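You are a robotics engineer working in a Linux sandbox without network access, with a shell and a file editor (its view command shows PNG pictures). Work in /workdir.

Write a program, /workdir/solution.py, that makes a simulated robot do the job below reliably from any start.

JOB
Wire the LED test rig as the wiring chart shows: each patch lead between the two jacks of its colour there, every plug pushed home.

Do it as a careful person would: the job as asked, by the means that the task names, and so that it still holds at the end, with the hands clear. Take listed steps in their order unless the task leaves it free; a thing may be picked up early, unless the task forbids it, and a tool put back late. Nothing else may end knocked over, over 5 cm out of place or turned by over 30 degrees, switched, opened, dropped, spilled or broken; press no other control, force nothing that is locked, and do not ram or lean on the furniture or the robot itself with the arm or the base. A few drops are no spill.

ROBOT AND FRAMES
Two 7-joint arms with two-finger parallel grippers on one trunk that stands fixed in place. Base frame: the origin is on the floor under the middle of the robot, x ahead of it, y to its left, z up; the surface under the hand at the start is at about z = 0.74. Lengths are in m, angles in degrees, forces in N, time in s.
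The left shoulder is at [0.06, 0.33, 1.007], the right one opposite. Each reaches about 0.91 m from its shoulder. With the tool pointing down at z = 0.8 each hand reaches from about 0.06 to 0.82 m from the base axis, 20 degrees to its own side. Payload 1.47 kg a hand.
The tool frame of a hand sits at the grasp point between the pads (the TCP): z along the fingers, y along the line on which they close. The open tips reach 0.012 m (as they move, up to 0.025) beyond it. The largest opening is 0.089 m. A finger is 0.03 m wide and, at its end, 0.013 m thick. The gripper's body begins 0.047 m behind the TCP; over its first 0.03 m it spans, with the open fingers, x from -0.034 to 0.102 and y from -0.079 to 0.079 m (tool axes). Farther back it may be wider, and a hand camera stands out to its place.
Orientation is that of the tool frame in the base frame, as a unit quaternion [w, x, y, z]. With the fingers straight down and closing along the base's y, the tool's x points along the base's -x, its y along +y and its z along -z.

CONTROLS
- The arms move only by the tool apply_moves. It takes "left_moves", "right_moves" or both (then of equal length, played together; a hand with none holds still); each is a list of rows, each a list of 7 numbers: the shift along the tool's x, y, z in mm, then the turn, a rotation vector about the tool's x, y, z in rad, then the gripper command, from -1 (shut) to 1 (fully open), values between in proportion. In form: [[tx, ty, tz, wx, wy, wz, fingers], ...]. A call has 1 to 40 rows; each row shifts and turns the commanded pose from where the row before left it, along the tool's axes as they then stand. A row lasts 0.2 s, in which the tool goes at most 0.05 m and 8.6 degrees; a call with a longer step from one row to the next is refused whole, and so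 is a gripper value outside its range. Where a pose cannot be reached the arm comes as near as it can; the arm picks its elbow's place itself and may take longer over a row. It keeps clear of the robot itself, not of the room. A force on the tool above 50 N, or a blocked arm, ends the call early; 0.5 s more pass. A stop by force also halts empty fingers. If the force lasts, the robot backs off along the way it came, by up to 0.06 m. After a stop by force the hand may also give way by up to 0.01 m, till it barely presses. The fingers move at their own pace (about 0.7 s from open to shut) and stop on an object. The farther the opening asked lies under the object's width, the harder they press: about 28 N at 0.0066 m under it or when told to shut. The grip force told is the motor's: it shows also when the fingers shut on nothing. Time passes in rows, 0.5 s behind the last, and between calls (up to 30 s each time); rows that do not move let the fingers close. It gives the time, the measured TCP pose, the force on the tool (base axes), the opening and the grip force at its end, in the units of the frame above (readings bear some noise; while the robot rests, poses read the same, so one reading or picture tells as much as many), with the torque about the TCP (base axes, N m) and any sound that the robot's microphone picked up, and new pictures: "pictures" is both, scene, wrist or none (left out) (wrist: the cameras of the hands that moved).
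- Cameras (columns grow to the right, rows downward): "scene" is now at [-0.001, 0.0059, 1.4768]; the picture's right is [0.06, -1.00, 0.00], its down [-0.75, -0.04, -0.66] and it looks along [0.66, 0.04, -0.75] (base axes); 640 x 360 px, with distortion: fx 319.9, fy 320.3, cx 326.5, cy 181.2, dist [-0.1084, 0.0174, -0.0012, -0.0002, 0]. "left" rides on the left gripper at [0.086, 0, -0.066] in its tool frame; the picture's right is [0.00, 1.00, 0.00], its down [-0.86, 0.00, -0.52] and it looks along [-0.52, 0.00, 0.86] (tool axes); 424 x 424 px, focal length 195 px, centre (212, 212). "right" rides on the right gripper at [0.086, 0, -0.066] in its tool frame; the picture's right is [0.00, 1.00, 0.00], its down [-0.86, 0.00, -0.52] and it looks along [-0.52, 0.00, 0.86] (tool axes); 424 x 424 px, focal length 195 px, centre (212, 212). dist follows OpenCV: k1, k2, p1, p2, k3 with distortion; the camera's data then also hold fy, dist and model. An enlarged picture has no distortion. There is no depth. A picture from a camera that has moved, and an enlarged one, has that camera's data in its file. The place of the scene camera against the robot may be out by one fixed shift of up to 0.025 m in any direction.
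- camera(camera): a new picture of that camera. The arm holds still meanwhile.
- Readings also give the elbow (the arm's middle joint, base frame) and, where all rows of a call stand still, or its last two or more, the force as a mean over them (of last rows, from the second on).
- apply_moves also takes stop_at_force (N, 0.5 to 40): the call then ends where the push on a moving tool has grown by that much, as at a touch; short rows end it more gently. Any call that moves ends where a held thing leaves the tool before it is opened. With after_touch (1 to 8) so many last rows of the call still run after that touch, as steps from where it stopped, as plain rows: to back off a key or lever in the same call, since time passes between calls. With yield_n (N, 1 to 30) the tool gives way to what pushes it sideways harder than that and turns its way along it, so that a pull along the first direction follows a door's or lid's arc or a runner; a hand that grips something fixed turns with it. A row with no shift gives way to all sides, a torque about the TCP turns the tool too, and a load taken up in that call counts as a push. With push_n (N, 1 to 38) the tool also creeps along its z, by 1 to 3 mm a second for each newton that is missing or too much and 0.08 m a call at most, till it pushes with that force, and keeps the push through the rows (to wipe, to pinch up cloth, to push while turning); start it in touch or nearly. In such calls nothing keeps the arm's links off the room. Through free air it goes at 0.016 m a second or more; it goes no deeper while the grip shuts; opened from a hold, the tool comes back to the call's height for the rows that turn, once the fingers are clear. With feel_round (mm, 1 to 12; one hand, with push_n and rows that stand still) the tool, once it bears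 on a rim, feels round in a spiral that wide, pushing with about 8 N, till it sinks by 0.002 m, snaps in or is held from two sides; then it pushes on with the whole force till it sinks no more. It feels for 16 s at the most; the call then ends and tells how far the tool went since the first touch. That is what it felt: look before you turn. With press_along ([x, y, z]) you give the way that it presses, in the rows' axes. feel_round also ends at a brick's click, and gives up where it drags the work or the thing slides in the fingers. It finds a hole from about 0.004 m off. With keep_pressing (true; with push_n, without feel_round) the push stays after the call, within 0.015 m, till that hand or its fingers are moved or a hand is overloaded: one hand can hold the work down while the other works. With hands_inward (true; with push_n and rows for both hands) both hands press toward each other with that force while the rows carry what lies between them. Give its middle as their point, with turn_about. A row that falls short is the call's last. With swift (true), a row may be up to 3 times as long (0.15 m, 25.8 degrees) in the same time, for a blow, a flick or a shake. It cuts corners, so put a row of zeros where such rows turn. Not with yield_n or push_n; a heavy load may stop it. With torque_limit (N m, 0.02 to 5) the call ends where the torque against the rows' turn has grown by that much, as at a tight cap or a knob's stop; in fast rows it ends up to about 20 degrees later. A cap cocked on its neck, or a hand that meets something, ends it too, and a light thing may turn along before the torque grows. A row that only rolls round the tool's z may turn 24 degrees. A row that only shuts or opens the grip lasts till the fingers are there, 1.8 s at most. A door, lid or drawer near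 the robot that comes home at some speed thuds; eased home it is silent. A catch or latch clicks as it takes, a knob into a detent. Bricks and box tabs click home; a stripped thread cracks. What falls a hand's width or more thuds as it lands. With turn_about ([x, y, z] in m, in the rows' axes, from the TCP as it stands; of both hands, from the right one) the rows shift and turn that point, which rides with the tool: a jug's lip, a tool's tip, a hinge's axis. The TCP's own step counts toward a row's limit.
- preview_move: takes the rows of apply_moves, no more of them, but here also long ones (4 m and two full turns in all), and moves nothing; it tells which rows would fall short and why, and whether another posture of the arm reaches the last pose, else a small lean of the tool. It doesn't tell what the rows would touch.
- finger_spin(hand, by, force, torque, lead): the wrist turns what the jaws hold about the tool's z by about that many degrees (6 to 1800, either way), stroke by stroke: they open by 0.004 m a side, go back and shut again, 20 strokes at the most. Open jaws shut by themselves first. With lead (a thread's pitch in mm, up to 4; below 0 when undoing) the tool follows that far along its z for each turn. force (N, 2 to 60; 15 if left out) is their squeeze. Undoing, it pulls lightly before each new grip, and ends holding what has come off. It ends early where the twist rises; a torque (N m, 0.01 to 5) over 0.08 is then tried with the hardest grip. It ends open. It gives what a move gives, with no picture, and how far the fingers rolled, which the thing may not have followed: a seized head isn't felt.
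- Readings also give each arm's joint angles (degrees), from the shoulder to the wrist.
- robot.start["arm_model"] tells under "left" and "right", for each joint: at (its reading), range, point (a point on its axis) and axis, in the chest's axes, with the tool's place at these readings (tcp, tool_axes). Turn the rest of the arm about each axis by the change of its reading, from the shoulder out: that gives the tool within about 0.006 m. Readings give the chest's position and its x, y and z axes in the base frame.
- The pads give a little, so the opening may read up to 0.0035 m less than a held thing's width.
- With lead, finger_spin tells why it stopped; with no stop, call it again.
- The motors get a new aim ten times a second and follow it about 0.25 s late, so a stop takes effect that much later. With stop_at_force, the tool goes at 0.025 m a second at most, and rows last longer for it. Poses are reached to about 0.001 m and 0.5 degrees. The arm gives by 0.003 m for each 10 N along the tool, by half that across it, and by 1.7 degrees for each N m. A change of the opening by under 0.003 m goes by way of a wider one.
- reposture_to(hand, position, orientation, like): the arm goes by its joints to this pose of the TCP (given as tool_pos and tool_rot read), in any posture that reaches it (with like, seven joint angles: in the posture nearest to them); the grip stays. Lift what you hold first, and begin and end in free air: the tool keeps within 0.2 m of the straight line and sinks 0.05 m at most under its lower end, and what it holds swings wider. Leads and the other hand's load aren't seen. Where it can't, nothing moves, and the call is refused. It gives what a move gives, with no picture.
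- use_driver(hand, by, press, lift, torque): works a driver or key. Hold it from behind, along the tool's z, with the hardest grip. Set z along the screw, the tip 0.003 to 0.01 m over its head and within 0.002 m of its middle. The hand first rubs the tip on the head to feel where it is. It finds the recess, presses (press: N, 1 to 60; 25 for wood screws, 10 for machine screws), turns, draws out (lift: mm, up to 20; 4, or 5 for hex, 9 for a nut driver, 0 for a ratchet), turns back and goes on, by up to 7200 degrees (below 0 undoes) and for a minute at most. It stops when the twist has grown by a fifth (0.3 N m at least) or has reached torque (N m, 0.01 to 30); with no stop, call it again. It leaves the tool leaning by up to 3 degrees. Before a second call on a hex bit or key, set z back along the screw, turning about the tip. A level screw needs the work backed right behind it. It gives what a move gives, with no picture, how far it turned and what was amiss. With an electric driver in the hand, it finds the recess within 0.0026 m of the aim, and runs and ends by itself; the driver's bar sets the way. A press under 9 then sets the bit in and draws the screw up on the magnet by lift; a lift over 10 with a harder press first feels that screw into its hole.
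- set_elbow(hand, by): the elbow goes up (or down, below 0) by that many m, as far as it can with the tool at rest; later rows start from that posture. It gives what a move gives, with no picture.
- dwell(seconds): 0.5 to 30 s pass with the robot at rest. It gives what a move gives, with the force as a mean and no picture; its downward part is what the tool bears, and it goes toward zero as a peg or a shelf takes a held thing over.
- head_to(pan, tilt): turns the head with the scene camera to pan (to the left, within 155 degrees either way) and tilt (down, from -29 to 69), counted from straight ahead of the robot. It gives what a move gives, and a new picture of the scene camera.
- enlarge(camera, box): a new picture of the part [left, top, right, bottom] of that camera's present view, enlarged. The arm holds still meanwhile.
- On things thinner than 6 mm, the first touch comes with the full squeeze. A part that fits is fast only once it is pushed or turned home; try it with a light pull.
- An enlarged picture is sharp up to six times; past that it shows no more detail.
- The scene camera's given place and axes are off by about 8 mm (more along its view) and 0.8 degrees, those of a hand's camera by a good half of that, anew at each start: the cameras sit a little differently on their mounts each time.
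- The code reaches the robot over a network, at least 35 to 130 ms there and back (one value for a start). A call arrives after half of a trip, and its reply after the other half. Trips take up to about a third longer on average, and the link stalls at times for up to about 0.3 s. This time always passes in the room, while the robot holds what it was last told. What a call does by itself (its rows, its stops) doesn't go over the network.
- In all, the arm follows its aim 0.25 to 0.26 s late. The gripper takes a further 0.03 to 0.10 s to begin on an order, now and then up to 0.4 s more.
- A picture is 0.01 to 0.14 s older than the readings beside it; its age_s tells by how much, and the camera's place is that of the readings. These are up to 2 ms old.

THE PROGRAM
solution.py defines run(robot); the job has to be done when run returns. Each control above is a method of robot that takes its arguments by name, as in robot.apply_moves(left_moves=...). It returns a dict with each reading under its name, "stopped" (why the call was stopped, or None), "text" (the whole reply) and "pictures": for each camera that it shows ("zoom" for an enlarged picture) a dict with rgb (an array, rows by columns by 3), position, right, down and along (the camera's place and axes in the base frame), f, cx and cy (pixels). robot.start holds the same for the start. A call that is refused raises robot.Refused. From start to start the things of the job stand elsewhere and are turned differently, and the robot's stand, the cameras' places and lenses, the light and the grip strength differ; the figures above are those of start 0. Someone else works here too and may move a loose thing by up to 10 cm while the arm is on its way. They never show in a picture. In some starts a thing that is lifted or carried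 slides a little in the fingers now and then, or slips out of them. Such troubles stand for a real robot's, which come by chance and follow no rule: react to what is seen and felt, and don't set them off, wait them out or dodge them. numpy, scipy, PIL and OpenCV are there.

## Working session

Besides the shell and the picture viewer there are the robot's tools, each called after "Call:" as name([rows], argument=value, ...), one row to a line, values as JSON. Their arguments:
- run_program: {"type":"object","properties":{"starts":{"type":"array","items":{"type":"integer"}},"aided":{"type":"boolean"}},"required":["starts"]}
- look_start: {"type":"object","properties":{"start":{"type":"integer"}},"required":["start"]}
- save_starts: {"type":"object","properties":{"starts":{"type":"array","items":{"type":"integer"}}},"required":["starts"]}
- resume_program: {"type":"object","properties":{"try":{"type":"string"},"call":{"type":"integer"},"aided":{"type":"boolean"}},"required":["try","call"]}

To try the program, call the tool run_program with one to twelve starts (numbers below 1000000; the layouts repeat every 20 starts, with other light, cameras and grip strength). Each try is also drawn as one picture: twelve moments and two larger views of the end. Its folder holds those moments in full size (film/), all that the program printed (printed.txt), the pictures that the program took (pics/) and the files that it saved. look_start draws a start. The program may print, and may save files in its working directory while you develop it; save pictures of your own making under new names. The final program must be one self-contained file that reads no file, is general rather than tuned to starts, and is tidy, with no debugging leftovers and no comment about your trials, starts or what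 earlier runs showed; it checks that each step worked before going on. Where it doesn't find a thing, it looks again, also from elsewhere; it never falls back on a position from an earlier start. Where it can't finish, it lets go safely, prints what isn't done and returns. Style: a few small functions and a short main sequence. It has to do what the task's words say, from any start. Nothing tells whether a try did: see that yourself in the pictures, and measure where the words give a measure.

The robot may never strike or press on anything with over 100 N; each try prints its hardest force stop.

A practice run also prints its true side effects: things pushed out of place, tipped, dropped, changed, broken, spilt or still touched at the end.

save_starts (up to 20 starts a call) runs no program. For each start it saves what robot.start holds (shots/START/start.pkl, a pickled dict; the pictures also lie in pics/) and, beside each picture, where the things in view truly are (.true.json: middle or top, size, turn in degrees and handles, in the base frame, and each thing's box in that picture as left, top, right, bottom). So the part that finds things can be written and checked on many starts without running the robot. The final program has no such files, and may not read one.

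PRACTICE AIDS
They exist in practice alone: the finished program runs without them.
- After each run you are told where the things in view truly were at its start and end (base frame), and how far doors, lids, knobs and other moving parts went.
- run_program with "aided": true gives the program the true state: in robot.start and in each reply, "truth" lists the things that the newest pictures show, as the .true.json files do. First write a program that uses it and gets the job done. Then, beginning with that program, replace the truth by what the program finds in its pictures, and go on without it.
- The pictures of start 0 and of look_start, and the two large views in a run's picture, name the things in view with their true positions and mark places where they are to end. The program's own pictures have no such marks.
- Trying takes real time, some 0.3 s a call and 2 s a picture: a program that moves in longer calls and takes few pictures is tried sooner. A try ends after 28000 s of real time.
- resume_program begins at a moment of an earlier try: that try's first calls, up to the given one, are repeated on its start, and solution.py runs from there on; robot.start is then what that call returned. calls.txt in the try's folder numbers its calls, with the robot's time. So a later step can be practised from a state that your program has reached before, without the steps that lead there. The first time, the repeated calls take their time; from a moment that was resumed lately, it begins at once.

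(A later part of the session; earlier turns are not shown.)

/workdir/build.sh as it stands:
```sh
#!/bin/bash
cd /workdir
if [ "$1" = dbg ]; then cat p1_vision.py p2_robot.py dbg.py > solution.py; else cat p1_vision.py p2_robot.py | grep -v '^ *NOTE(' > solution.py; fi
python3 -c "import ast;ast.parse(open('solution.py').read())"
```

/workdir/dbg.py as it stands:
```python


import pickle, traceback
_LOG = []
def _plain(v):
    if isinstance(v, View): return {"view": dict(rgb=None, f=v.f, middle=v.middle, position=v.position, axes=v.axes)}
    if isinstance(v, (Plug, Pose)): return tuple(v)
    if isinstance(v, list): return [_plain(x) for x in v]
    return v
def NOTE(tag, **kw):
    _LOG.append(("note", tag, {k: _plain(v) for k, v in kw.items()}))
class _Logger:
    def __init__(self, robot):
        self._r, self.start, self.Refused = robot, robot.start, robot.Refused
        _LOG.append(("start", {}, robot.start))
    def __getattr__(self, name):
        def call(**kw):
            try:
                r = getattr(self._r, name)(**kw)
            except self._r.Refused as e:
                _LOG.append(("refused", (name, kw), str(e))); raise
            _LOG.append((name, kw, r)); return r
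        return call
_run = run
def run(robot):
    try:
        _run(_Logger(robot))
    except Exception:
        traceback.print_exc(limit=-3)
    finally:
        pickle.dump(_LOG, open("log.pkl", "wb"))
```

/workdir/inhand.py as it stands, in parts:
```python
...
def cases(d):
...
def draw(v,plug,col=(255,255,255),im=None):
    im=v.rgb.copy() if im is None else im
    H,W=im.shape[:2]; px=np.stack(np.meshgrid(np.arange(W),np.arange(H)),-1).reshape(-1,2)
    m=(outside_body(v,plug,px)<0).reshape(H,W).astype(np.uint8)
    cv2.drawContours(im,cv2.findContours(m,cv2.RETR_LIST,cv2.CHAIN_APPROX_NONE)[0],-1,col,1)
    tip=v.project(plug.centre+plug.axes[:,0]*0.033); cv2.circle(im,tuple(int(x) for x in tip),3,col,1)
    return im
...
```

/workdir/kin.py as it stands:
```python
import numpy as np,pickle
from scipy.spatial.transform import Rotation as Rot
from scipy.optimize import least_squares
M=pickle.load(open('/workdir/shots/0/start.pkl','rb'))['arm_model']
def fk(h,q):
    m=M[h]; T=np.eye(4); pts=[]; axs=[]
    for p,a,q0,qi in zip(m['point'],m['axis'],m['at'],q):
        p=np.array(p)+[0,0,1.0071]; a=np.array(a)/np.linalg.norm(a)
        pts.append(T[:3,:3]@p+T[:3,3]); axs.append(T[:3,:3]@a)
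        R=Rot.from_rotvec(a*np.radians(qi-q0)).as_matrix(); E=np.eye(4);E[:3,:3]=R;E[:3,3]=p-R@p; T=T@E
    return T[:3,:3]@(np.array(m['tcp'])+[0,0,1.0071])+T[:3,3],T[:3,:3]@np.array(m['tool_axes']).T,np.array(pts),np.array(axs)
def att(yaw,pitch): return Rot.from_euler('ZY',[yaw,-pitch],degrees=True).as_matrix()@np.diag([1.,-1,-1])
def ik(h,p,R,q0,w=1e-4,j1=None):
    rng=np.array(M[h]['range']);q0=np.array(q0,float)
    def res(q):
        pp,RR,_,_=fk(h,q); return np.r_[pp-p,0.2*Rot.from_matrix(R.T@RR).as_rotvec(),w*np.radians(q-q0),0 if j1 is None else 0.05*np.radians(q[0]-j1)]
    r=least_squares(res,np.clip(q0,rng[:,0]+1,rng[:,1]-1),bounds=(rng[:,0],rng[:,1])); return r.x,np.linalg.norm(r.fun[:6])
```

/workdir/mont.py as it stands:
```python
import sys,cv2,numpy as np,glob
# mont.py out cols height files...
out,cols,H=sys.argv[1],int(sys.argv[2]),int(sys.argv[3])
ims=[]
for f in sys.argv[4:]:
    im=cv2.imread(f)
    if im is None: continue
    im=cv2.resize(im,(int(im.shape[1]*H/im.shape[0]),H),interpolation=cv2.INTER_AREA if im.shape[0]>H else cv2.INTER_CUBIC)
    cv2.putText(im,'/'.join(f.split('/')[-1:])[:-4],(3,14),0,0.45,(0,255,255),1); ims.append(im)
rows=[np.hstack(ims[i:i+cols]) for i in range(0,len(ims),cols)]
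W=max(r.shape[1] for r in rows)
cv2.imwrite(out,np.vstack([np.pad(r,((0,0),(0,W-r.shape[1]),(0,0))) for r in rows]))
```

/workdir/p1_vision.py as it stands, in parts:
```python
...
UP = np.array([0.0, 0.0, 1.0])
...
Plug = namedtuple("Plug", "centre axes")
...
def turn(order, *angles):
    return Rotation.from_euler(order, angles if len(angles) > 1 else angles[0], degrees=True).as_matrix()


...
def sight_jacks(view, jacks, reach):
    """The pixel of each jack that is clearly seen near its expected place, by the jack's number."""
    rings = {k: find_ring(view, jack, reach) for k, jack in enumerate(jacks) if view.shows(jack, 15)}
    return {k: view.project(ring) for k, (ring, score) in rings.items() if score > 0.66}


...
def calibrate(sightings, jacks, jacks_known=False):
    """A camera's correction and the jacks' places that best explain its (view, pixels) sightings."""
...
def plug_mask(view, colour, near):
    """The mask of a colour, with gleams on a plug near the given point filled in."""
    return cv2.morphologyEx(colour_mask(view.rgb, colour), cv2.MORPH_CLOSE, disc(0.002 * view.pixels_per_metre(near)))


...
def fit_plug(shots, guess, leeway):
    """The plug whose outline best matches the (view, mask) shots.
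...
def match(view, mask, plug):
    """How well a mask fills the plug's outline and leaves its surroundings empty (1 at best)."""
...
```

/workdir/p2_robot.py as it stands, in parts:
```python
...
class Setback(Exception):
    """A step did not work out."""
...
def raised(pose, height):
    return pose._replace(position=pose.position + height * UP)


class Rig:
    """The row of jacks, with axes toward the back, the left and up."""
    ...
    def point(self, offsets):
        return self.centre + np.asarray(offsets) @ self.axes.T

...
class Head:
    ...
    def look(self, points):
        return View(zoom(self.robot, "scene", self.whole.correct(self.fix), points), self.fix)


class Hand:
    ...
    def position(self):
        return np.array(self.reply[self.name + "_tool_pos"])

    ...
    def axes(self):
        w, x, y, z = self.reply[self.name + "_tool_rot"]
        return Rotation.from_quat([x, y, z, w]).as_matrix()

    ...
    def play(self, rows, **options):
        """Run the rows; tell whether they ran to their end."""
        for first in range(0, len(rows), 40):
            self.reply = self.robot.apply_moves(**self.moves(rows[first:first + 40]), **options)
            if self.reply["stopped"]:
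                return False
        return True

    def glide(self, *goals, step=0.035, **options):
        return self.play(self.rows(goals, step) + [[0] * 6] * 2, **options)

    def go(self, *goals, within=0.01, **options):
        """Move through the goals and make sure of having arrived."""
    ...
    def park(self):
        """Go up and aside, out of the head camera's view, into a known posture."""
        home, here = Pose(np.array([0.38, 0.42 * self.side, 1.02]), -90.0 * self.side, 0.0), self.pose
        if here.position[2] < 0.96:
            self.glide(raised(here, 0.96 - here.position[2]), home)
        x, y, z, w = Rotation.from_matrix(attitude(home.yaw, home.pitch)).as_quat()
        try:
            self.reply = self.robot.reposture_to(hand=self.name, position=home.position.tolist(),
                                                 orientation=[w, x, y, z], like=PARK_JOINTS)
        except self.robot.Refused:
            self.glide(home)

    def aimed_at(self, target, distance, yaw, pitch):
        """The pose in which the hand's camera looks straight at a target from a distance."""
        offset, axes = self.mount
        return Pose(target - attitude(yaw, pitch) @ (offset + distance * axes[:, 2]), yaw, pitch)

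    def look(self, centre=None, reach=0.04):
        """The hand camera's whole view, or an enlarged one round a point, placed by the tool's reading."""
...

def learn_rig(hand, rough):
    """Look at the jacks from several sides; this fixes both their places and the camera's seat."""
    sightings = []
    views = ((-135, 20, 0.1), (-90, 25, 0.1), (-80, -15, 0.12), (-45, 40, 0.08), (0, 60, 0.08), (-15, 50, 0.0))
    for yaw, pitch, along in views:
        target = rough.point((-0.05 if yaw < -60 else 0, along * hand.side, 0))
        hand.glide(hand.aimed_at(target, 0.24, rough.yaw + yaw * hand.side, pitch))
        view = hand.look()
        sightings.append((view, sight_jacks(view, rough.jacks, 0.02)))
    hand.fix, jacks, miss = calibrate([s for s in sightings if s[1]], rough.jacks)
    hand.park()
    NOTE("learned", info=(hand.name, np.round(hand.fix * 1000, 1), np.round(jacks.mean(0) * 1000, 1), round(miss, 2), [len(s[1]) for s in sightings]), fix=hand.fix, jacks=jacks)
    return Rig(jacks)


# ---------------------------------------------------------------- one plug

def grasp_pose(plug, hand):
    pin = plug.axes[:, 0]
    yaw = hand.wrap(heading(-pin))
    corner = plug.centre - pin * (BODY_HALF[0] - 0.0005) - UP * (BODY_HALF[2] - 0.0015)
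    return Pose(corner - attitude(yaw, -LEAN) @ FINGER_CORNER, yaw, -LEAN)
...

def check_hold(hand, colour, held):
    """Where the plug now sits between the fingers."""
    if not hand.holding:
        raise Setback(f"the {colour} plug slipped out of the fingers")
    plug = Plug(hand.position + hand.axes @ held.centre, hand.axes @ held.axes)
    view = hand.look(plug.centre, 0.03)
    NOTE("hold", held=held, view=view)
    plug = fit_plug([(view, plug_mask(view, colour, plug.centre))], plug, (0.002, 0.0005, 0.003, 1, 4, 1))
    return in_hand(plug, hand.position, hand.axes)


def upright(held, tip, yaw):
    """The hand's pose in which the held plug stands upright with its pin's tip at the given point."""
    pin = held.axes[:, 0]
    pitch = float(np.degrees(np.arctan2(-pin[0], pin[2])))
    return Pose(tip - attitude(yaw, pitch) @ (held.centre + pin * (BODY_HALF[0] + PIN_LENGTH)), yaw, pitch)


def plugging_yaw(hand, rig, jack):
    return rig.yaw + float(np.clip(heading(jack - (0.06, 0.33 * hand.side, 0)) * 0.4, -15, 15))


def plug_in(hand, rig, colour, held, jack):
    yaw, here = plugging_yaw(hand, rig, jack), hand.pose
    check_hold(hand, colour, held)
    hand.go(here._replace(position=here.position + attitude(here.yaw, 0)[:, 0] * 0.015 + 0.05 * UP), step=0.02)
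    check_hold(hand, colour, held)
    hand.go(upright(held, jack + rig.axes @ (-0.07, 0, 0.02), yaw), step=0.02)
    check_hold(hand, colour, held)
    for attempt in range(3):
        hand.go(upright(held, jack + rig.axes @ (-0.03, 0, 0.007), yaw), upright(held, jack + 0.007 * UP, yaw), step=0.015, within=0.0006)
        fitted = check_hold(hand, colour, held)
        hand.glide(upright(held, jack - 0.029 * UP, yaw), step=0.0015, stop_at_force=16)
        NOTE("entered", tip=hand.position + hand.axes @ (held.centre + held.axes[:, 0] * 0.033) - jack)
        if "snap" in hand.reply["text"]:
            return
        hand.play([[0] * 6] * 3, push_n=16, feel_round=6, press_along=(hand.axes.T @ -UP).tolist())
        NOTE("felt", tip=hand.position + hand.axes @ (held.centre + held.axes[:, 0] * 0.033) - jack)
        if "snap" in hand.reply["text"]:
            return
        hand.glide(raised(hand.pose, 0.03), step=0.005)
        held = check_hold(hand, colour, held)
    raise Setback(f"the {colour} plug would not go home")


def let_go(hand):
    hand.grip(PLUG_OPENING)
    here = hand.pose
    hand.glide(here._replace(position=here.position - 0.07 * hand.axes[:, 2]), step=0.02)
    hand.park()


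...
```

View /workdir/viz/inhand.png

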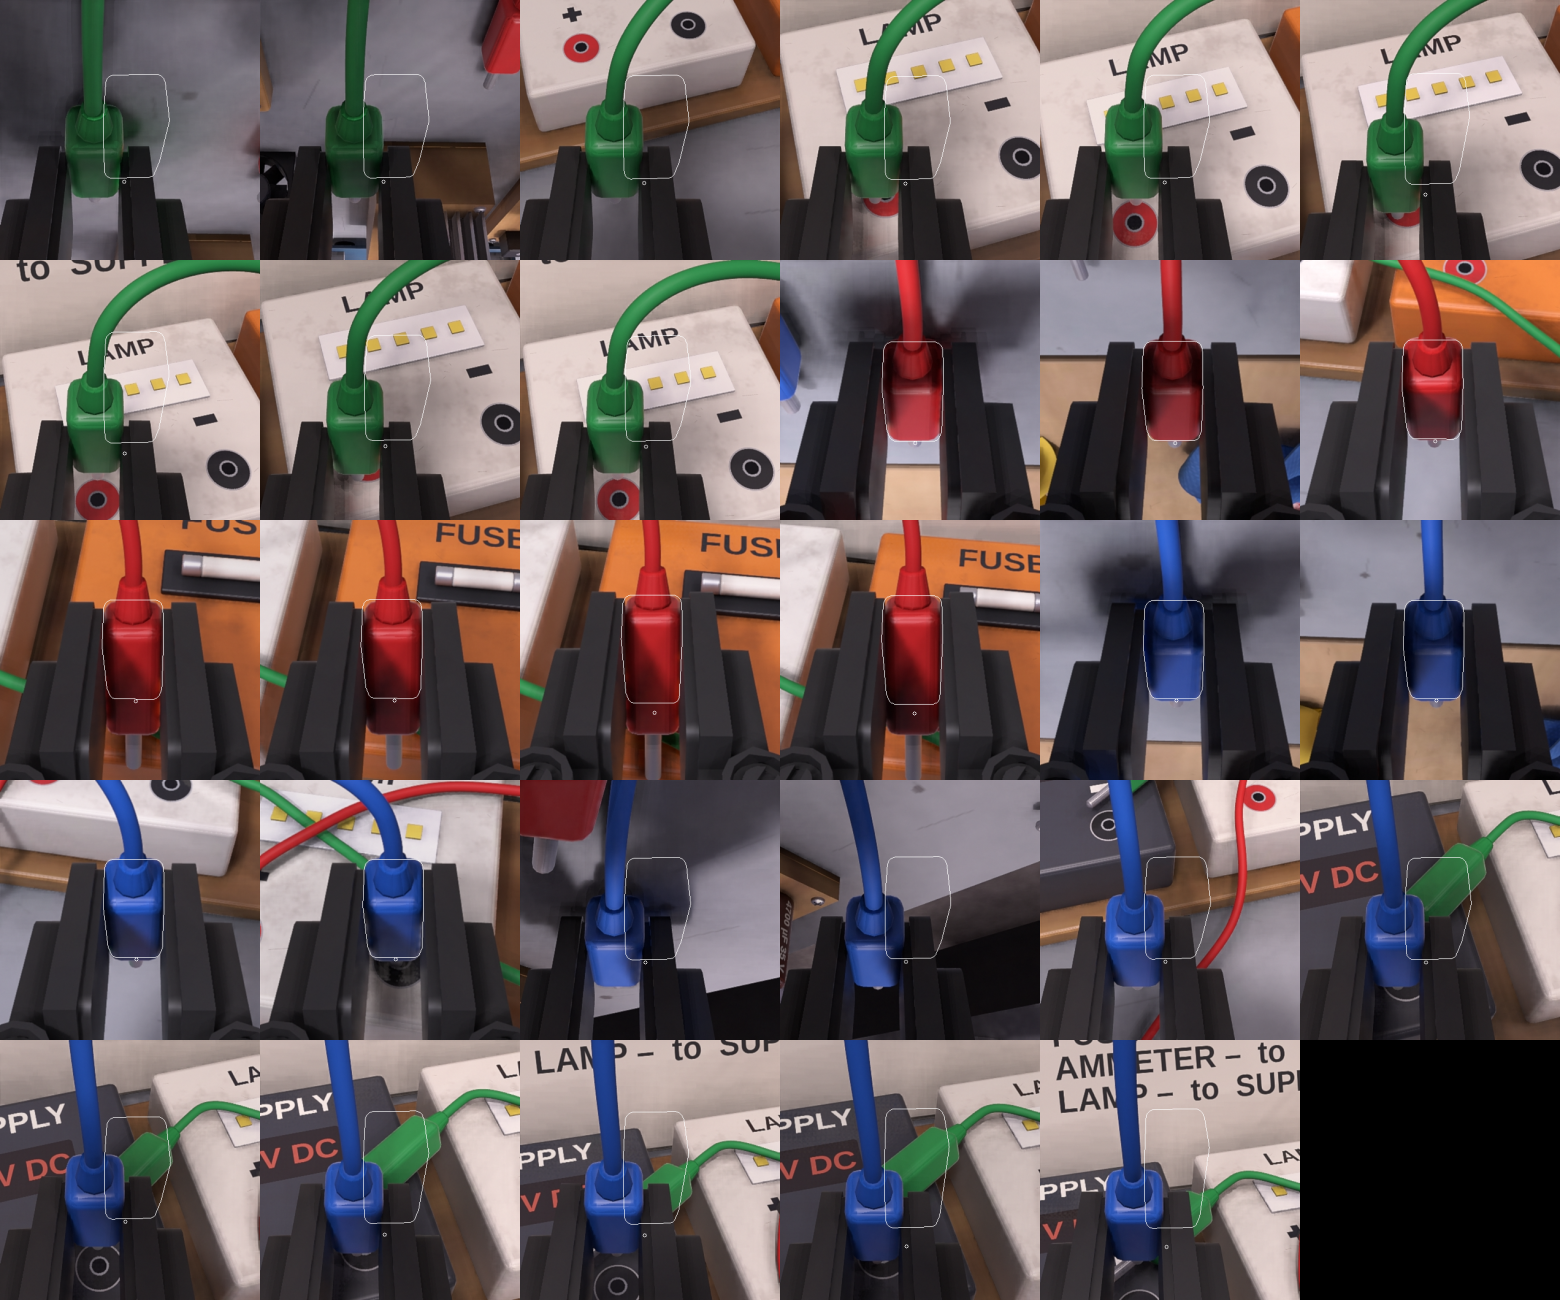

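```bash
cd /workdir && python3 ana.py runs/009_start2 1 21 | cut -c1-200;  python3 ana.py runs/009_start2 109 117 | cut -c1-200; for s in 7 19; do python3 ana.py runs/009_start$s b | grep -v 'job\|examined\|snap'; done; python3 mont.py viz/m.png 6 260 runs/009_start2/pics/0[0-3][0-9]_left.png runs/009_start2/pics/0[0-3][0-9]_right.png
```

```text
1 rep l 0  t2 [ 380  420 1020] F [ 0  0 -1] w88.9 [  -4  -29   -9  135   -5   74 -101] wz1266
2 rep r 0  t8 [ 380 -420 1020] F [ 0  0 -1] w88.8 [  -6  -29   -8  135   -4   74 -102] wz1267
8 app l 17  t15 [530 -40 929] F [1 0 1] w21.3 [  21   31   13   83   14   72 -107] wz1169
10 app l 9  t18 [524 -17 929] F [0 0 1] w21.3 [ 21  15  10 110  27  45 -77] wz1145
12 app l 8  t20 [537 -95 911] F [0 0 0] w21.3 [ 45  53   0  46  -9  94 -35] wz1166
14 app l 11  t23 [531 -23 916] F [0 0 0] w21.3 [ 22  11  20 130  41   0 -46] wz1071
16 app l 9  t26 [472 -63 888] F [0 0 0] w21.3 [ 73  38  -4 109  92 -52 -39] wz960
18 app l 5  t28 [ 496 -122  905] F [ 0 -1  0] w21.3 [ 63  34   2  99 101 -37 -68] wz1042
20 app l 20  t32 [ 409  264 1005] F [0 0 1] w21.3 [ -55   73  122  118  120  -94 -176] wz1264 left hand out of reach, approached as far as the arm can: row 14 (row 14: joint 6, 7 at its end (1 is at t
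21 rep l 0  t38 [ 380  420 1020] F [0 0 0] w21.3 [  -7  -29   -7  135   -4   74 -102] wz1266
   # 21 learned ('left', array([-10.6,   5.1,  21.7,  13.2,  35.8,  13.5]), array([ 595.2, -131. ,  769.5]), 0.82, [1, 2, 1, 8, 7, 8])
109 app r 5  t200 [ 484 -281  821] F [0 0 1] w13.3 [ 16  11   1 131 -31  50 -50] wz1066
   # 110 hold
111 app r 19  t206 [ 502 -169  846] F [ 0 -1  0] w13.3 [  7  36  28 155  29 -79 -11] wz881
   # 112 hold
113 app r 8  t208 [ 565 -168  830] F [-11  -1   3] w12.8 [  6  39  24 144  24 -70 -14] wz871
114 app r 3  t209 [ 578 -170  833] F [0 0 0] w13.2 [  6  41  22 141  23 -72 -15] wz865
115 app r 3  t211 [ 571 -169  832] F [0 0 1] w13.2 [  6  41  23 142  24 -72 -14] wz866
   # 116 hold
117 app r 26  stop_=16 t213 [ 571 -169  831] F [1 0 1] w12.9 [  6  41  22 143  23 -72 -14] wz865 STOP 8: touch
   # 117 entered [-0.  -0.   6.6]
   # 21 learned ('left', array([-4.8,  3. ,  3.7, -2.6, -1.7, -5.1]), array([696.3,  14.8, 787.4]), 0.1, [4, 5, 4, 8, 7, 8])
   # 35 learned ('right', array([-2.9,  1.5,  2.3, -6.2, 11.9, -4.6]), array([695.7,  14.8, 787.8]), 0.12, [6, 5, 4, 7, 7, 8])
44 app l 7  stop_=5 t73 [631 214 773] F [0 0 1] w21.9 STOP 6: touch
   # 44 down [ 0.6 -0.1  3.3]
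   # 54 entered [  0.8   0.2 -17.6]
66 app r 7  stop_=5 t114 [ 638 -159  773] F [ 0 -1  0] w21.6 STOP 6: touch
   # 66 down [-0.3  0.4  2.9]
   # 77 entered [  1.2   0.1 -19.2]
   # 89 down [ 1.  -0.3 -0. ]
   # 100 entered [ -0.2  -0.  -18.5]
   # 112 down [ 0.6 -0.4 -0.8]
   # 121 entered [  0.7   0.4 -17.2]
   # 133 down [-0.4 -0.3  0.6]
   # 143 entered [  0.6   0.3 -18.2]
   # 157 down [-0.2 -0.5  0.5]
   # 168 entered [  0.5   0.4 -17. ]
   # 182 down [ 0.4 -1.1 -0.8]
   # 192 entered [  0.8  -0.2 -17.9]
   # 205 down [ 0.7 -0.  -0.2]
   # 214 entered [  0.1  -0.  -19.3]
   # 219 end
   # 21 learned ('left', array([-1.6, -2.5, -1.7, -4.8, -2. ,  3.5]), array([596.6,  14.4, 787.2]), 0.1, [7, 5, 4, 8, 7, 8])
   # 35 learned ('right', array([-4.4,  4.1,  1.6,  5.6, -3.1, -2.1]), array([595.9,  15.1, 787.4]), 0.14, [5, 5, 4, 7, 7, 8])
44 app l 7  stop_=5 t70 [529 178 772] F [-1  0  1] w21.5 STOP 6: touch
   # 44 down [-0.   0.1  2.1]
   # 53 entered [  0.8  -0.1 -17.1]
66 app r 7  stop_=5 t108 [ 532 -169  774] F [0 0 0] w21.5 STOP 6: touch
   # 66 down [-0.3  0.8  3. ]
   # 76 entered [  0.1   1.1 -18.1]
   # 88 down [-0.5 -0.1  0.1]
   # 97 entered [  0.4   0.3 -18.1]
   # 109 down [-0.2 -0.5 -0.3]
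   # 119 entered [  0.8  -0.4 -16.7]
   # 133 down [-0.   0.4  1. ]
   # 143 entered [  0.7   0.4 -17.7]
   # 156 down [-0.1 -0.7  0. ]
   # 167 entered [  0.6  -0.2 -17.3]
   # 179 down [-0.1  0.5 -0.6]
   # 190 entered [  0.7   0.5 -17.4]
   # 203 down [ 0.2 -0.  -0.3]
   # 214 entered [ -0.    1.1 -17.8]
   # 219 end
```

View /workdir/viz/m.png

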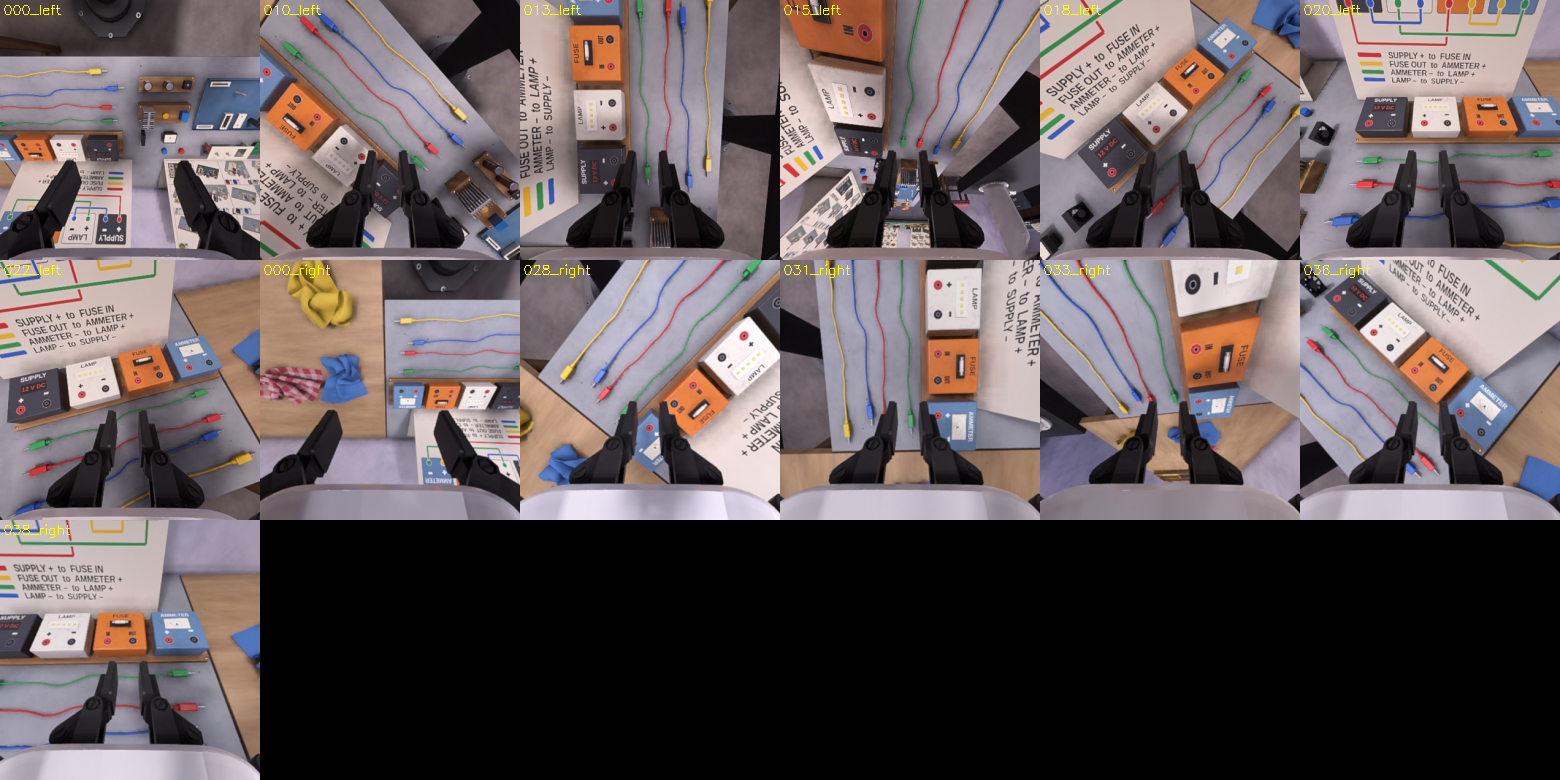

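```bash
cd /workdir && cat > solution.py <<'EOF'
import numpy as np
from scipy.spatial.transform import Rotation
np.set_printoptions(precision=1,suppress=True)
def run(robot):
    g=2*0.022/0.089-1
    r=robot.apply_moves(right_moves=[[0,0,0,0,0,0,g]])
    def R(r):
        w,x,y,z=r['right_tool_rot']; return Rotation.from_quat([x,y,z,w]).as_matrix()
    def mv(d,n,**o):
        nonlocal r
        v=R(r).T@d
        r=robot.apply_moves(right_moves=[[*map(float,v),0,0,0,g]]*n+[[0,0,0,0,0,0,g]]*2,**o)
    def probe():
        mv([0,0,-2],30,stop_at_force=4); P=np.array(r['right_tool_pos'])
        mv([0,0,-1],6); d=robot.dwell(seconds=1.5)
        F=np.array(d['right_ft_force']);T=np.array(d['right_ft_torque'])
        c=np.cross(F,T)/(F@F)
        print(P*1000,'F',F,'r',c*1000,'tool',R(r).T@c*1000)
        mv([0,0,10],4)
    mv([-30,0,10],1)
    for k in range(7):
        probe(); mv([10,0,0],1)
    robot.apply_moves(right_moves=[[0,0,0,0,0,0,g]],pictures='both')
EOF
```

```text
(no output)
```

Call:
resume_program(try="009_start19", call=65)

```text
start 19: the program ran to its end; ended at 185 s after 38 calls; force stops 0; side effects: none; picture: runs/010_start19/film.png
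truly, at the start (base frame, m): red patch lead middle [0.482, 0.037, 0.743]; red banana plug middle [0.476, 0.23, 0.746], turned -79.0 degrees; red banana plug middle [0.488, -0.155, 0.746], turned -77.0 degrees; yellow patch lead middle [0.382, 0.044, 0.743]; yellow banana plug middle [0.376, 0.237, 0.746], turned -105.0 degrees; yellow banana plug middle [0.387, -0.148, 0.746], turned -78.0 degrees; green patch lead middle [0.529, 0.005, 0.743]; green banana plug middle [0.529, 0.198, 0.746], turned -77.0 degrees; green banana plug middle [0.528, -0.187, 0.746], turned -73.0 degrees; blue patch lead middle [0.434, -0.001, 0.743]; blue banana plug middle [0.428, 0.191, 0.746], turned -107.0 degrees; blue banana plug middle [0.439, -0.194, 0.746], turned -75.0 degrees; heat sink middle [0.495, 0.33, 0.791], turned -90.0 degrees; smoothing capacitor middle [0.415, 0.326, 0.765], turned -90.0 degrees; smoothing capacitor middle [0.415, 0.38, 0.765], turned -90.0 degrees; fuse carrier middle [0.495, 0.383, 0.765], turned -90.0 degrees
truly, at the end (base frame, m): red patch lead middle [0.483, 0.038, 0.743]; red banana plug middle [0.476, 0.23, 0.746], turned -96.0 degrees; red banana plug middle [0.489, -0.154, 0.746], turned 7.0 degrees; yellow patch lead middle [0.382, 0.044, 0.743]; yellow banana plug middle [0.376, 0.237, 0.746], turned -105.0 degrees; yellow banana plug middle [0.387, -0.148, 0.746], turned -78.0 degrees; green patch lead middle [0.578, -0.023, 0.8]; green banana plug middle [0.596, 0.097, 0.795], turned -9.0 degrees; green banana plug middle [0.53, -0.19, 0.746], turned 176.0 degrees; blue patch lead middle [0.434, -0.001, 0.743]; blue banana plug middle [0.428, 0.191, 0.746], turned -107.0 degrees; blue banana plug middle [0.439, -0.194, 0.746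], turned -75.0 degrees; blue screen cloth middle [0.569, -0.384, 0.75]; smoothing capacitor middle [0.415, 0.38, 0.765], turned -90.0 degrees; wiring chart middle [0.779, 0.004, 0.873], turned -90.0 degrees; cube relay middle [0.495, 0.434, 0.78], turned -90.0 degrees
[ 502.9 -170.6  780.4] F [-2.7 -1.5  6.9] r [-19.9   5.7  -6.6] tool [  4.4 -20.7   5.2]
[ 512.7 -170.3  781.9] F [-1.2 -3.7 10.1] r [12.7 -6.2 -0.8] tool [-2.9 13.7  2.4]
[ 523.9 -170.   782. ] F [ 0.8 -0.8  8.8] r [11.6 -2.9 -1.3] tool [ 0.1 11.9  1.6]
[ 533.6 -168.8  773.5] F [-4.1 -2.8 10.1] r [46.7 -1.8 18.5] tool [ -0.4  46.6 -18.9]
[ 545.5 -167.8  781.2] F [-1.   0.8  9.6] r [-20.6   7.1  -2.7] tool [  3.8 -21.5   1.2]
[ 554.3 -168.2  812.6] F [-1.5  0.2  1.3] r [-10.8 -20.6  -9.3] tool [-16.2  -6.7  17.9]
[ 565.  -167.8  816. ] F [-1.  -2.1  8.5] r [15.  -1.5  1.4] tool [ 0.8 15.1 -1.7]
```

```bash
cd /workdir
cat > fit_test.py <<'EOF'
from inhand import *
import time
np.set_printoptions(precision=1,suppress=True)
def tipof(p): return p.centre+p.axes[:,0]*0.033
def fit_hold(view,colour,plug):
    mask=plug_mask(view,colour,plug.centre)
    fits=[fit_plug([(view,mask)],Plug(plug.centre+plug.axes[:,0]*-0.005+0.005*(plug.axes@turn('y',a))[:,0],plug.axes@turn('y',a)),(0.004,0.0005,0.004,1,10,1)) for a in (0,-20,20)]
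    return fits,[match(view,mask,f) for f in fits],match(view,mask,plug),mask
ims=[]
for d in sys.argv[1:]:
  for c in cases(d):
    if 'start2' in d and c['hand']=='left': continue
    p=Plug(c['P']+c['R']@c['held'].centre,c['R']@c['held'].axes); t=c['truth']
    fits,ms,m0,mask=fit_hold(c['view'],c['colour'],p); f=fits[int(np.argmax(ms))]
    ang=np.degrees(np.arcsin(f.axes[:,0]@p.axes[:,2]))
    e=p.axes.T@(t['centre']-(p.centre+p.axes[:,0]*0.0095))*1000
    if t['tilt']<80: print(c['colour'][:3],c['hand'][0],'true',e[[0,2]],t['tilt'],'| fit c',(p.axes.T@(f.centre-p.centre))[[0,2]]*1000,'tip %.1f'%((p.axes[:,2]@(tipof(f)-tipof(p)))*1000),'ang %.0f'%ang,'m %.2f'%m0,np.round(ms,2).tolist())
    if t['tilt']<80:
        im=c['view'].rgb.copy(); im[mask>0]=im[mask>0]//2+100
        ims.append(cv2.resize(draw(c['view'],f,(255,255,0),im),(200,200),interpolation=cv2.INTER_AREA))
while len(ims)%8: ims.append(0*ims[0])
cv2.imwrite('viz/inhand.png',np.vstack([np.hstack(ims[i:i+8]) for i in range(0,len(ims),8)])[...,::-1])
EOF
python3 fit_test.py runs/009_start2 runs/009_start7 runs/009_start19
```

```text
red r true [-0.7 -0.4] 0 | fit c [-1.2  0.6] tip -0.1 ang -1 m 0.93 [0.93, 0.93, 0.93]
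red r true [-1.  7.] 24 | fit c [-5.4  7.2] tip 16.5 ang 16 m 0.70 [0.94, 0.89, 0.73]
red r true [-0.8  7.2] 24 | fit c [-3.2  6.2] tip 16.9 ang 19 m 0.78 [0.9, 0.9, 0.77]
red r true [1.5 4.8] 30 | fit c [-4.5  6.6] tip 16.5 ang 18 m 0.74 [0.94, 0.91, 0.78]
red r true [0.9 5. ] 30 | fit c [-3.1  5.5] tip 17.3 ang 21 m 0.77 [0.91, 0.92, 0.83]
blu r true [-1.8  0.8] 1 | fit c [ 0.2 -1. ] tip -3.9 ang -5 m 0.80 [0.86, 0.66, 0.86]
blu r true [-2.2  1. ] 1 | fit c [ 1.5 -0.5] tip 0.1 ang 1 m 0.92 [0.92, 0.89, 0.92]
gre l true [-1.6  0.2] 1 | fit c [ 0.6 -0.1] tip -0.4 ang -1 m 0.82 [0.84, 0.66, 0.84]
gre l true [-1.9  0.4] 0 | fit c [ 0.7 -0.3] tip -0.7 ang -1 m 0.84 [0.84, 0.68, 0.86]
gre r true [-1.9  0.8] 0 | fit c [-0.1 -3.5] tip -12.2 ang -15 m 0.71 [0.71, 0.63, 0.95]
gre r true [-2.3  0.6] 0 | fit c [ 0.6 -1.4] tip 3.1 ang 8 m 0.89 [0.8, 0.84, 0.8]
red r true [-1.6 -0.1] 1 | fit c [-0.8 -0.3] tip -0.9 ang -1 m 0.90 [0.94, 0.72, 0.93]
red r true [-2.4 -0.4] 0 | fit c [-3.1  5.2] tip 19.4 ang 25 m 0.78 [0.91, 0.91, 0.78]
red l true [-0.7 -0.1] 1 | fit c [-1.   0.7] tip 0.3 ang -1 m 0.88 [0.9, 0.67, 0.89]
red l true [-1.6  0.7] 1 | fit c [-1.5  2.3] tip 7.0 ang 8 m 0.79 [0.8, 0.73, 0.78]
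blu r true [-1.1 -0.6] 0 | fit c [ 1.7 -0.7] tip -1.0 ang -0 m 0.79 [0.8, 0.8, 0.8]
blu r true [-1.9  0.1] 0 | fit c [ 2.  -0.8] tip -1.7 ang -2 m 0.80 [0.8, 0.81, 0.8]
blu l true [-0.9  0.4] 0 | fit c [0.  0.1] tip -0.7 ang -1 m 0.89 [0.92, 0.78, 0.94]
blu l true [-0.5  0.4] 0 | fit c [-0.1  0.5] tip 0.3 ang -0 m 0.89 [0.93, 0.79, 0.93]
yel l true [-1.4  0.6] 1 | fit c [-1.2 -0.4] tip -3.2 ang -5 m 0.76 [0.81, 0.59, 0.82]
yel l true [-0.6  0.3] 1 | fit c [-1.  -0.3] tip -3.0 ang -5 m 0.78 [0.86, 0.59, 0.84]
yel r true [-2.5 -0.5] 1 | fit c [ 0.3 -3.3] tip -9.9 ang -12 m 0.71 [0.88, 0.66, 0.91]
yel r true [-3.1  0.3] 0 | fit c [-5.6 -2.7] tip -1.7 ang 2 m 0.69 [0.81, 0.76, 0.83]
gre l true [-0.7  0.5] 1 | fit c [-0.5  0.6] tip 0.4 ang -0 m 0.88 [0.89, 0.7, 0.88]
gre l true [-0.6  0.9] 1 | fit c [-1.   0.6] tip 0.1 ang -1 m 0.88 [0.89, 0.68, 0.9]
gre r true [-1.6 -0.4] 1 | fit c [-0.2 -2.7] tip -10.2 ang -13 m 0.77 [0.72, 0.63, 0.91]
gre r true [-1.5  0.3] 1 | fit c [ 2.  -1.3] tip -0.8 ang 1 m 0.87 [0.89, 0.86, 0.89]
red r true [-2.1  0.4] 1 | fit c [ 0.  -0.2] tip 0.0 ang 0 m 0.93 [0.92, 0.7, 0.93]
red r true [-1.8 -0. ] 1 | fit c [-1.8  4.6] tip 19.6 ang 27 m 0.80 [0.89, 0.9, 0.8]
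red l true [-1.1  0.4] 0 | fit c [-2.4  1.3] tip 0.8 ang -1 m 0.90 [0.89, 0.69, 0.75]
red l true [-1.1  0.5] 0 | fit c [-6.1  2. ] tip -22.5 ang -48 m 0.80 [0.77, 0.75, 0.87]
blu r true [-2.   0.7] 1 | fit c [ 0.4 -1.6] tip -6.0 ang -8 m 0.81 [0.88, 0.7, 0.88]
blu r true [-1.3  0.5] 0 | fit c [ 2.3 -0.9] tip -0.4 ang 1 m 0.87 [0.81, 0.88, 0.81]
blu l true [-1.1  0.1] 0 | fit c [-3.1  1.3] tip 0.6 ang -1 m 0.90 [0.9, 0.74, 0.91]
blu l true [-1.5  0.5] 0 | fit c [-2.5  1.3] tip 1.0 ang -1 m 0.93 [0.93, 0.72, 0.93]
yel l true [-0.9  0.3] 0 | fit c [-1.7  0.9] tip 0.2 ang -1 m 0.83 [0.85, 0.65, 0.86]
yel l true [-1.1  0.7] 1 | fit c [-1.2  0.7] tip 0.5 ang -0 m 0.85 [0.84, 0.65, 0.83]
yel r true [-2.  -0.1] 0 | fit c [ 0.7 -3.4] tip -10.6 ang -13 m 0.72 [0.9, 0.62, 0.9]
yel r true [-1.3  0.5] 1 | fit c [-4.1 -3.1] tip -4.2 ang -2 m 0.69 [0.77, 0.71, 0.81]
```

View /workdir/viz/inhand.png

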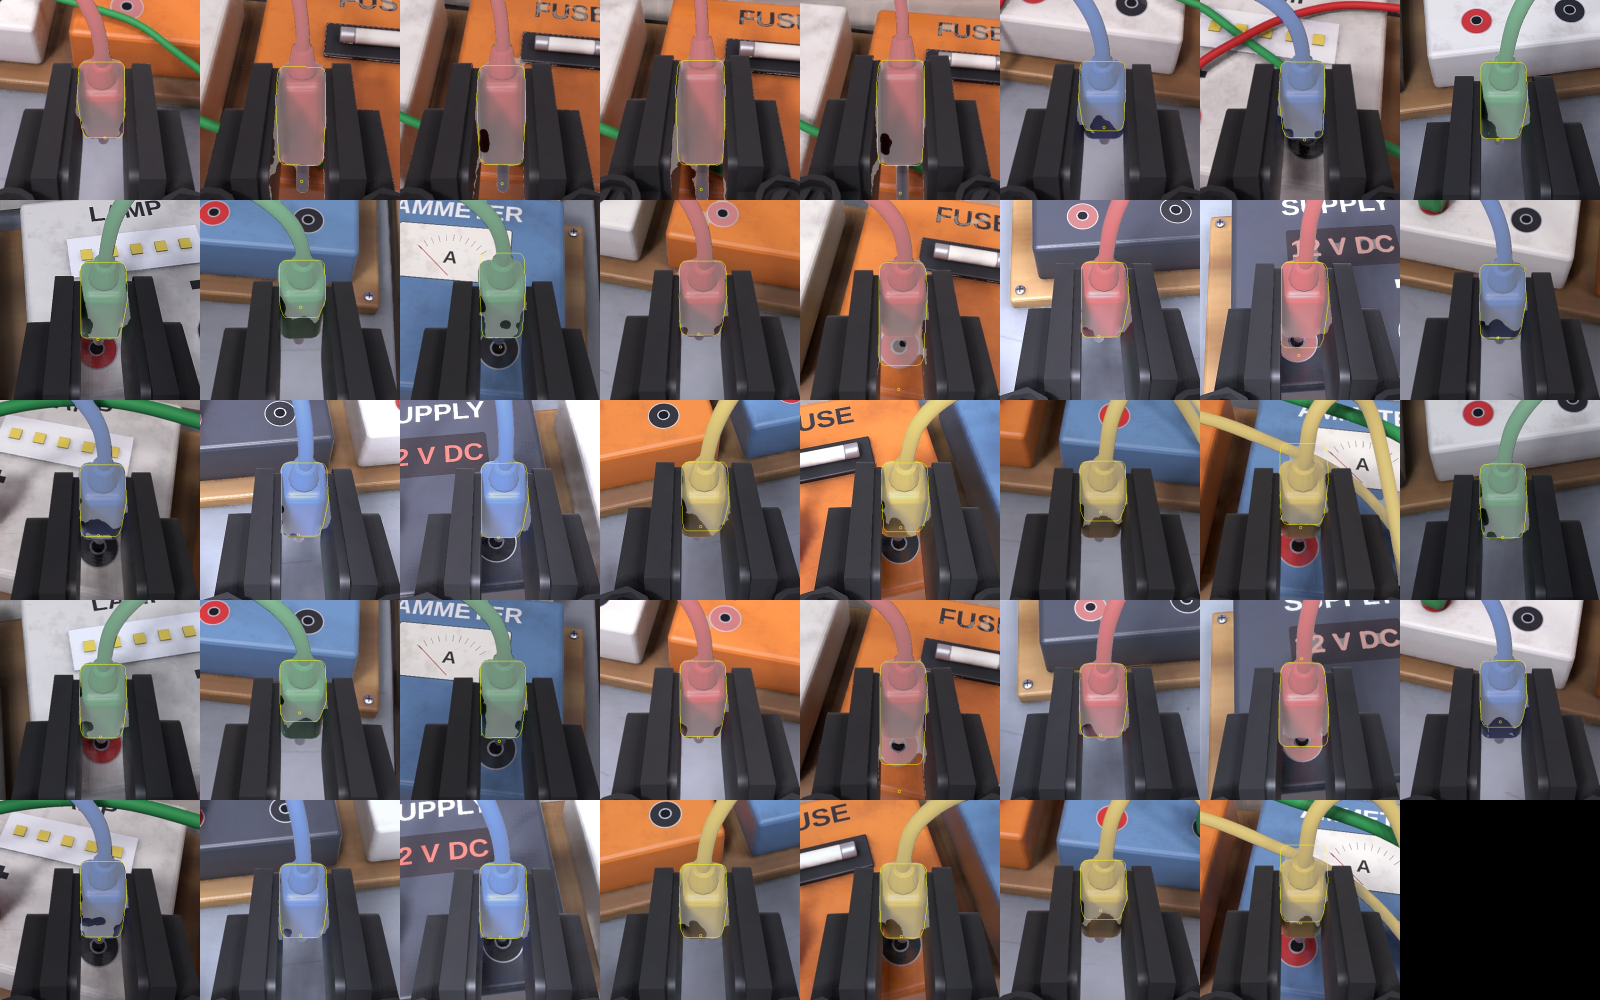

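```bash
cd /workdir && python3 - <<'EOF'
import re
s=open('p2_robot.py').read()
a=s.index('def learn_rig'); b=s.index('# ---------------------------------------------------------------- one plug')
s=s[:a]+'''def learn_rig(hand, rough):
    """Look at the jacks from several sides; this fixes both their places and the camera's seat."""
    for distance in (0.24, 0.22, 0.26):
        views = []
        for yaw, pitch, along in ((-135, 20, 0.1), (-90, 25, 0.1), (-80, -15, 0.12), (-45, 40, 0.08), (0, 55, 0.1), (-20, 45, 0.0)):
            target = rough.point((-0.05 if yaw < -60 else 0, along * hand.side, 0))
            hand.glide(hand.aimed_at(target, distance, rough.yaw + yaw * hand.side, pitch))
            views.append(hand.look())
        hand.park()
        jacks = next((row for row in map(find_jack_row, views[::-1]) if row is not None), rough.jacks)
        for reach in (0.02, 0.005):
            sightings = [(view, seen) for view in views if (seen := sight_jacks(view, jacks, reach))]
            fix, jacks, miss = calibrate(sightings, jacks)
        NOTE("learned", info=(hand.name, np.round(fix * 1000, 1), np.round(jacks.mean(0) * 1000, 1), round(miss, 2), [len(s[1]) for s in sightings]), fix=fix, jacks=jacks)
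        if miss < 0.3 and sum(len(seen) >= 3 for _, seen in sightings) >= 5:
            hand.fix = fix
            return Rig(jacks)
    raise Setback(f"the {hand.name} hand's camera did not see the jacks well enough")


'''+s[b:]
a=s.index('def check_hold'); b=s.index('def upright')
s=s[:a]+'''def check_hold(hand, colour, held):
    """Where the plug now sits between the fingers."""
    if not hand.holding:
        raise Setback(f"the {colour} plug slipped out of the fingers")
    plug = Plug(hand.position + hand.axes @ held.centre, hand.axes @ held.axes)
    view = hand.look(plug.centre, 0.03)
    NOTE("hold", held=held, view=view)
    return held


'''+s[b:]
a=s.index('def plug_in'); b=s.index('def let_go')
s=s[:a]+'''def plug_in(hand, rig, colour, held, jack):
    yaw, here = plugging_yaw(hand, rig, jack), hand.pose
    hand.go(raised(here, 0.05), step=0.02)
    check_hold(hand, colour, held)
    staged = upright(held, jack + rig.axes @ (-0.07, 0, 0.02), yaw)
    hand.go(staged, step=0.02)
    check_hold(hand, colour, held)
    hand.go(upright(held, jack + 0.015 * UP, yaw), step=0.015, within=0.0008)
    check_hold(hand, colour, held)
    hand.glide(upright(held, jack - 0.029 * UP, yaw), step=0.0015, stop_at_force=16)
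    NOTE("entered", tip=hand.position + hand.axes @ (held.centre + held.axes[:, 0] * 0.033) - jack)
    if "snap" in hand.reply["text"]:
        return
    hand.play([[0] * 6] * 3, push_n=16, feel_round=6, press_along=(hand.axes.T @ -UP).tolist())
    NOTE("felt", tip=hand.position + hand.axes @ (held.centre + held.axes[:, 0] * 0.033) - jack)
    if "snap" in hand.reply["text"]:
        return
    hand.glide(raised(hand.pose, 0.03), step=0.005)
    hand.go(staged, raised(here, 0.05), step=0.02)
    hand.glide(here, step=0.004, stop_at_force=3)
    raise Setback(f"the {colour} plug would not go home")


'''+s[b:]
s=s.replace('''        if here.position[2] < 0.96:
            self.glide(raised(here, 0.96 - here.position[2]), home)
''','''        if here.position[2] < 0.96:
            above = raised(here, 0.96 - here.position[2])
            self.glide(above, above._replace(position=(above.position + home.position) / 2))
''')
open('p2_robot.py','w').write(s)
EOF
./build.sh dbg
```

```text
(no output)
```

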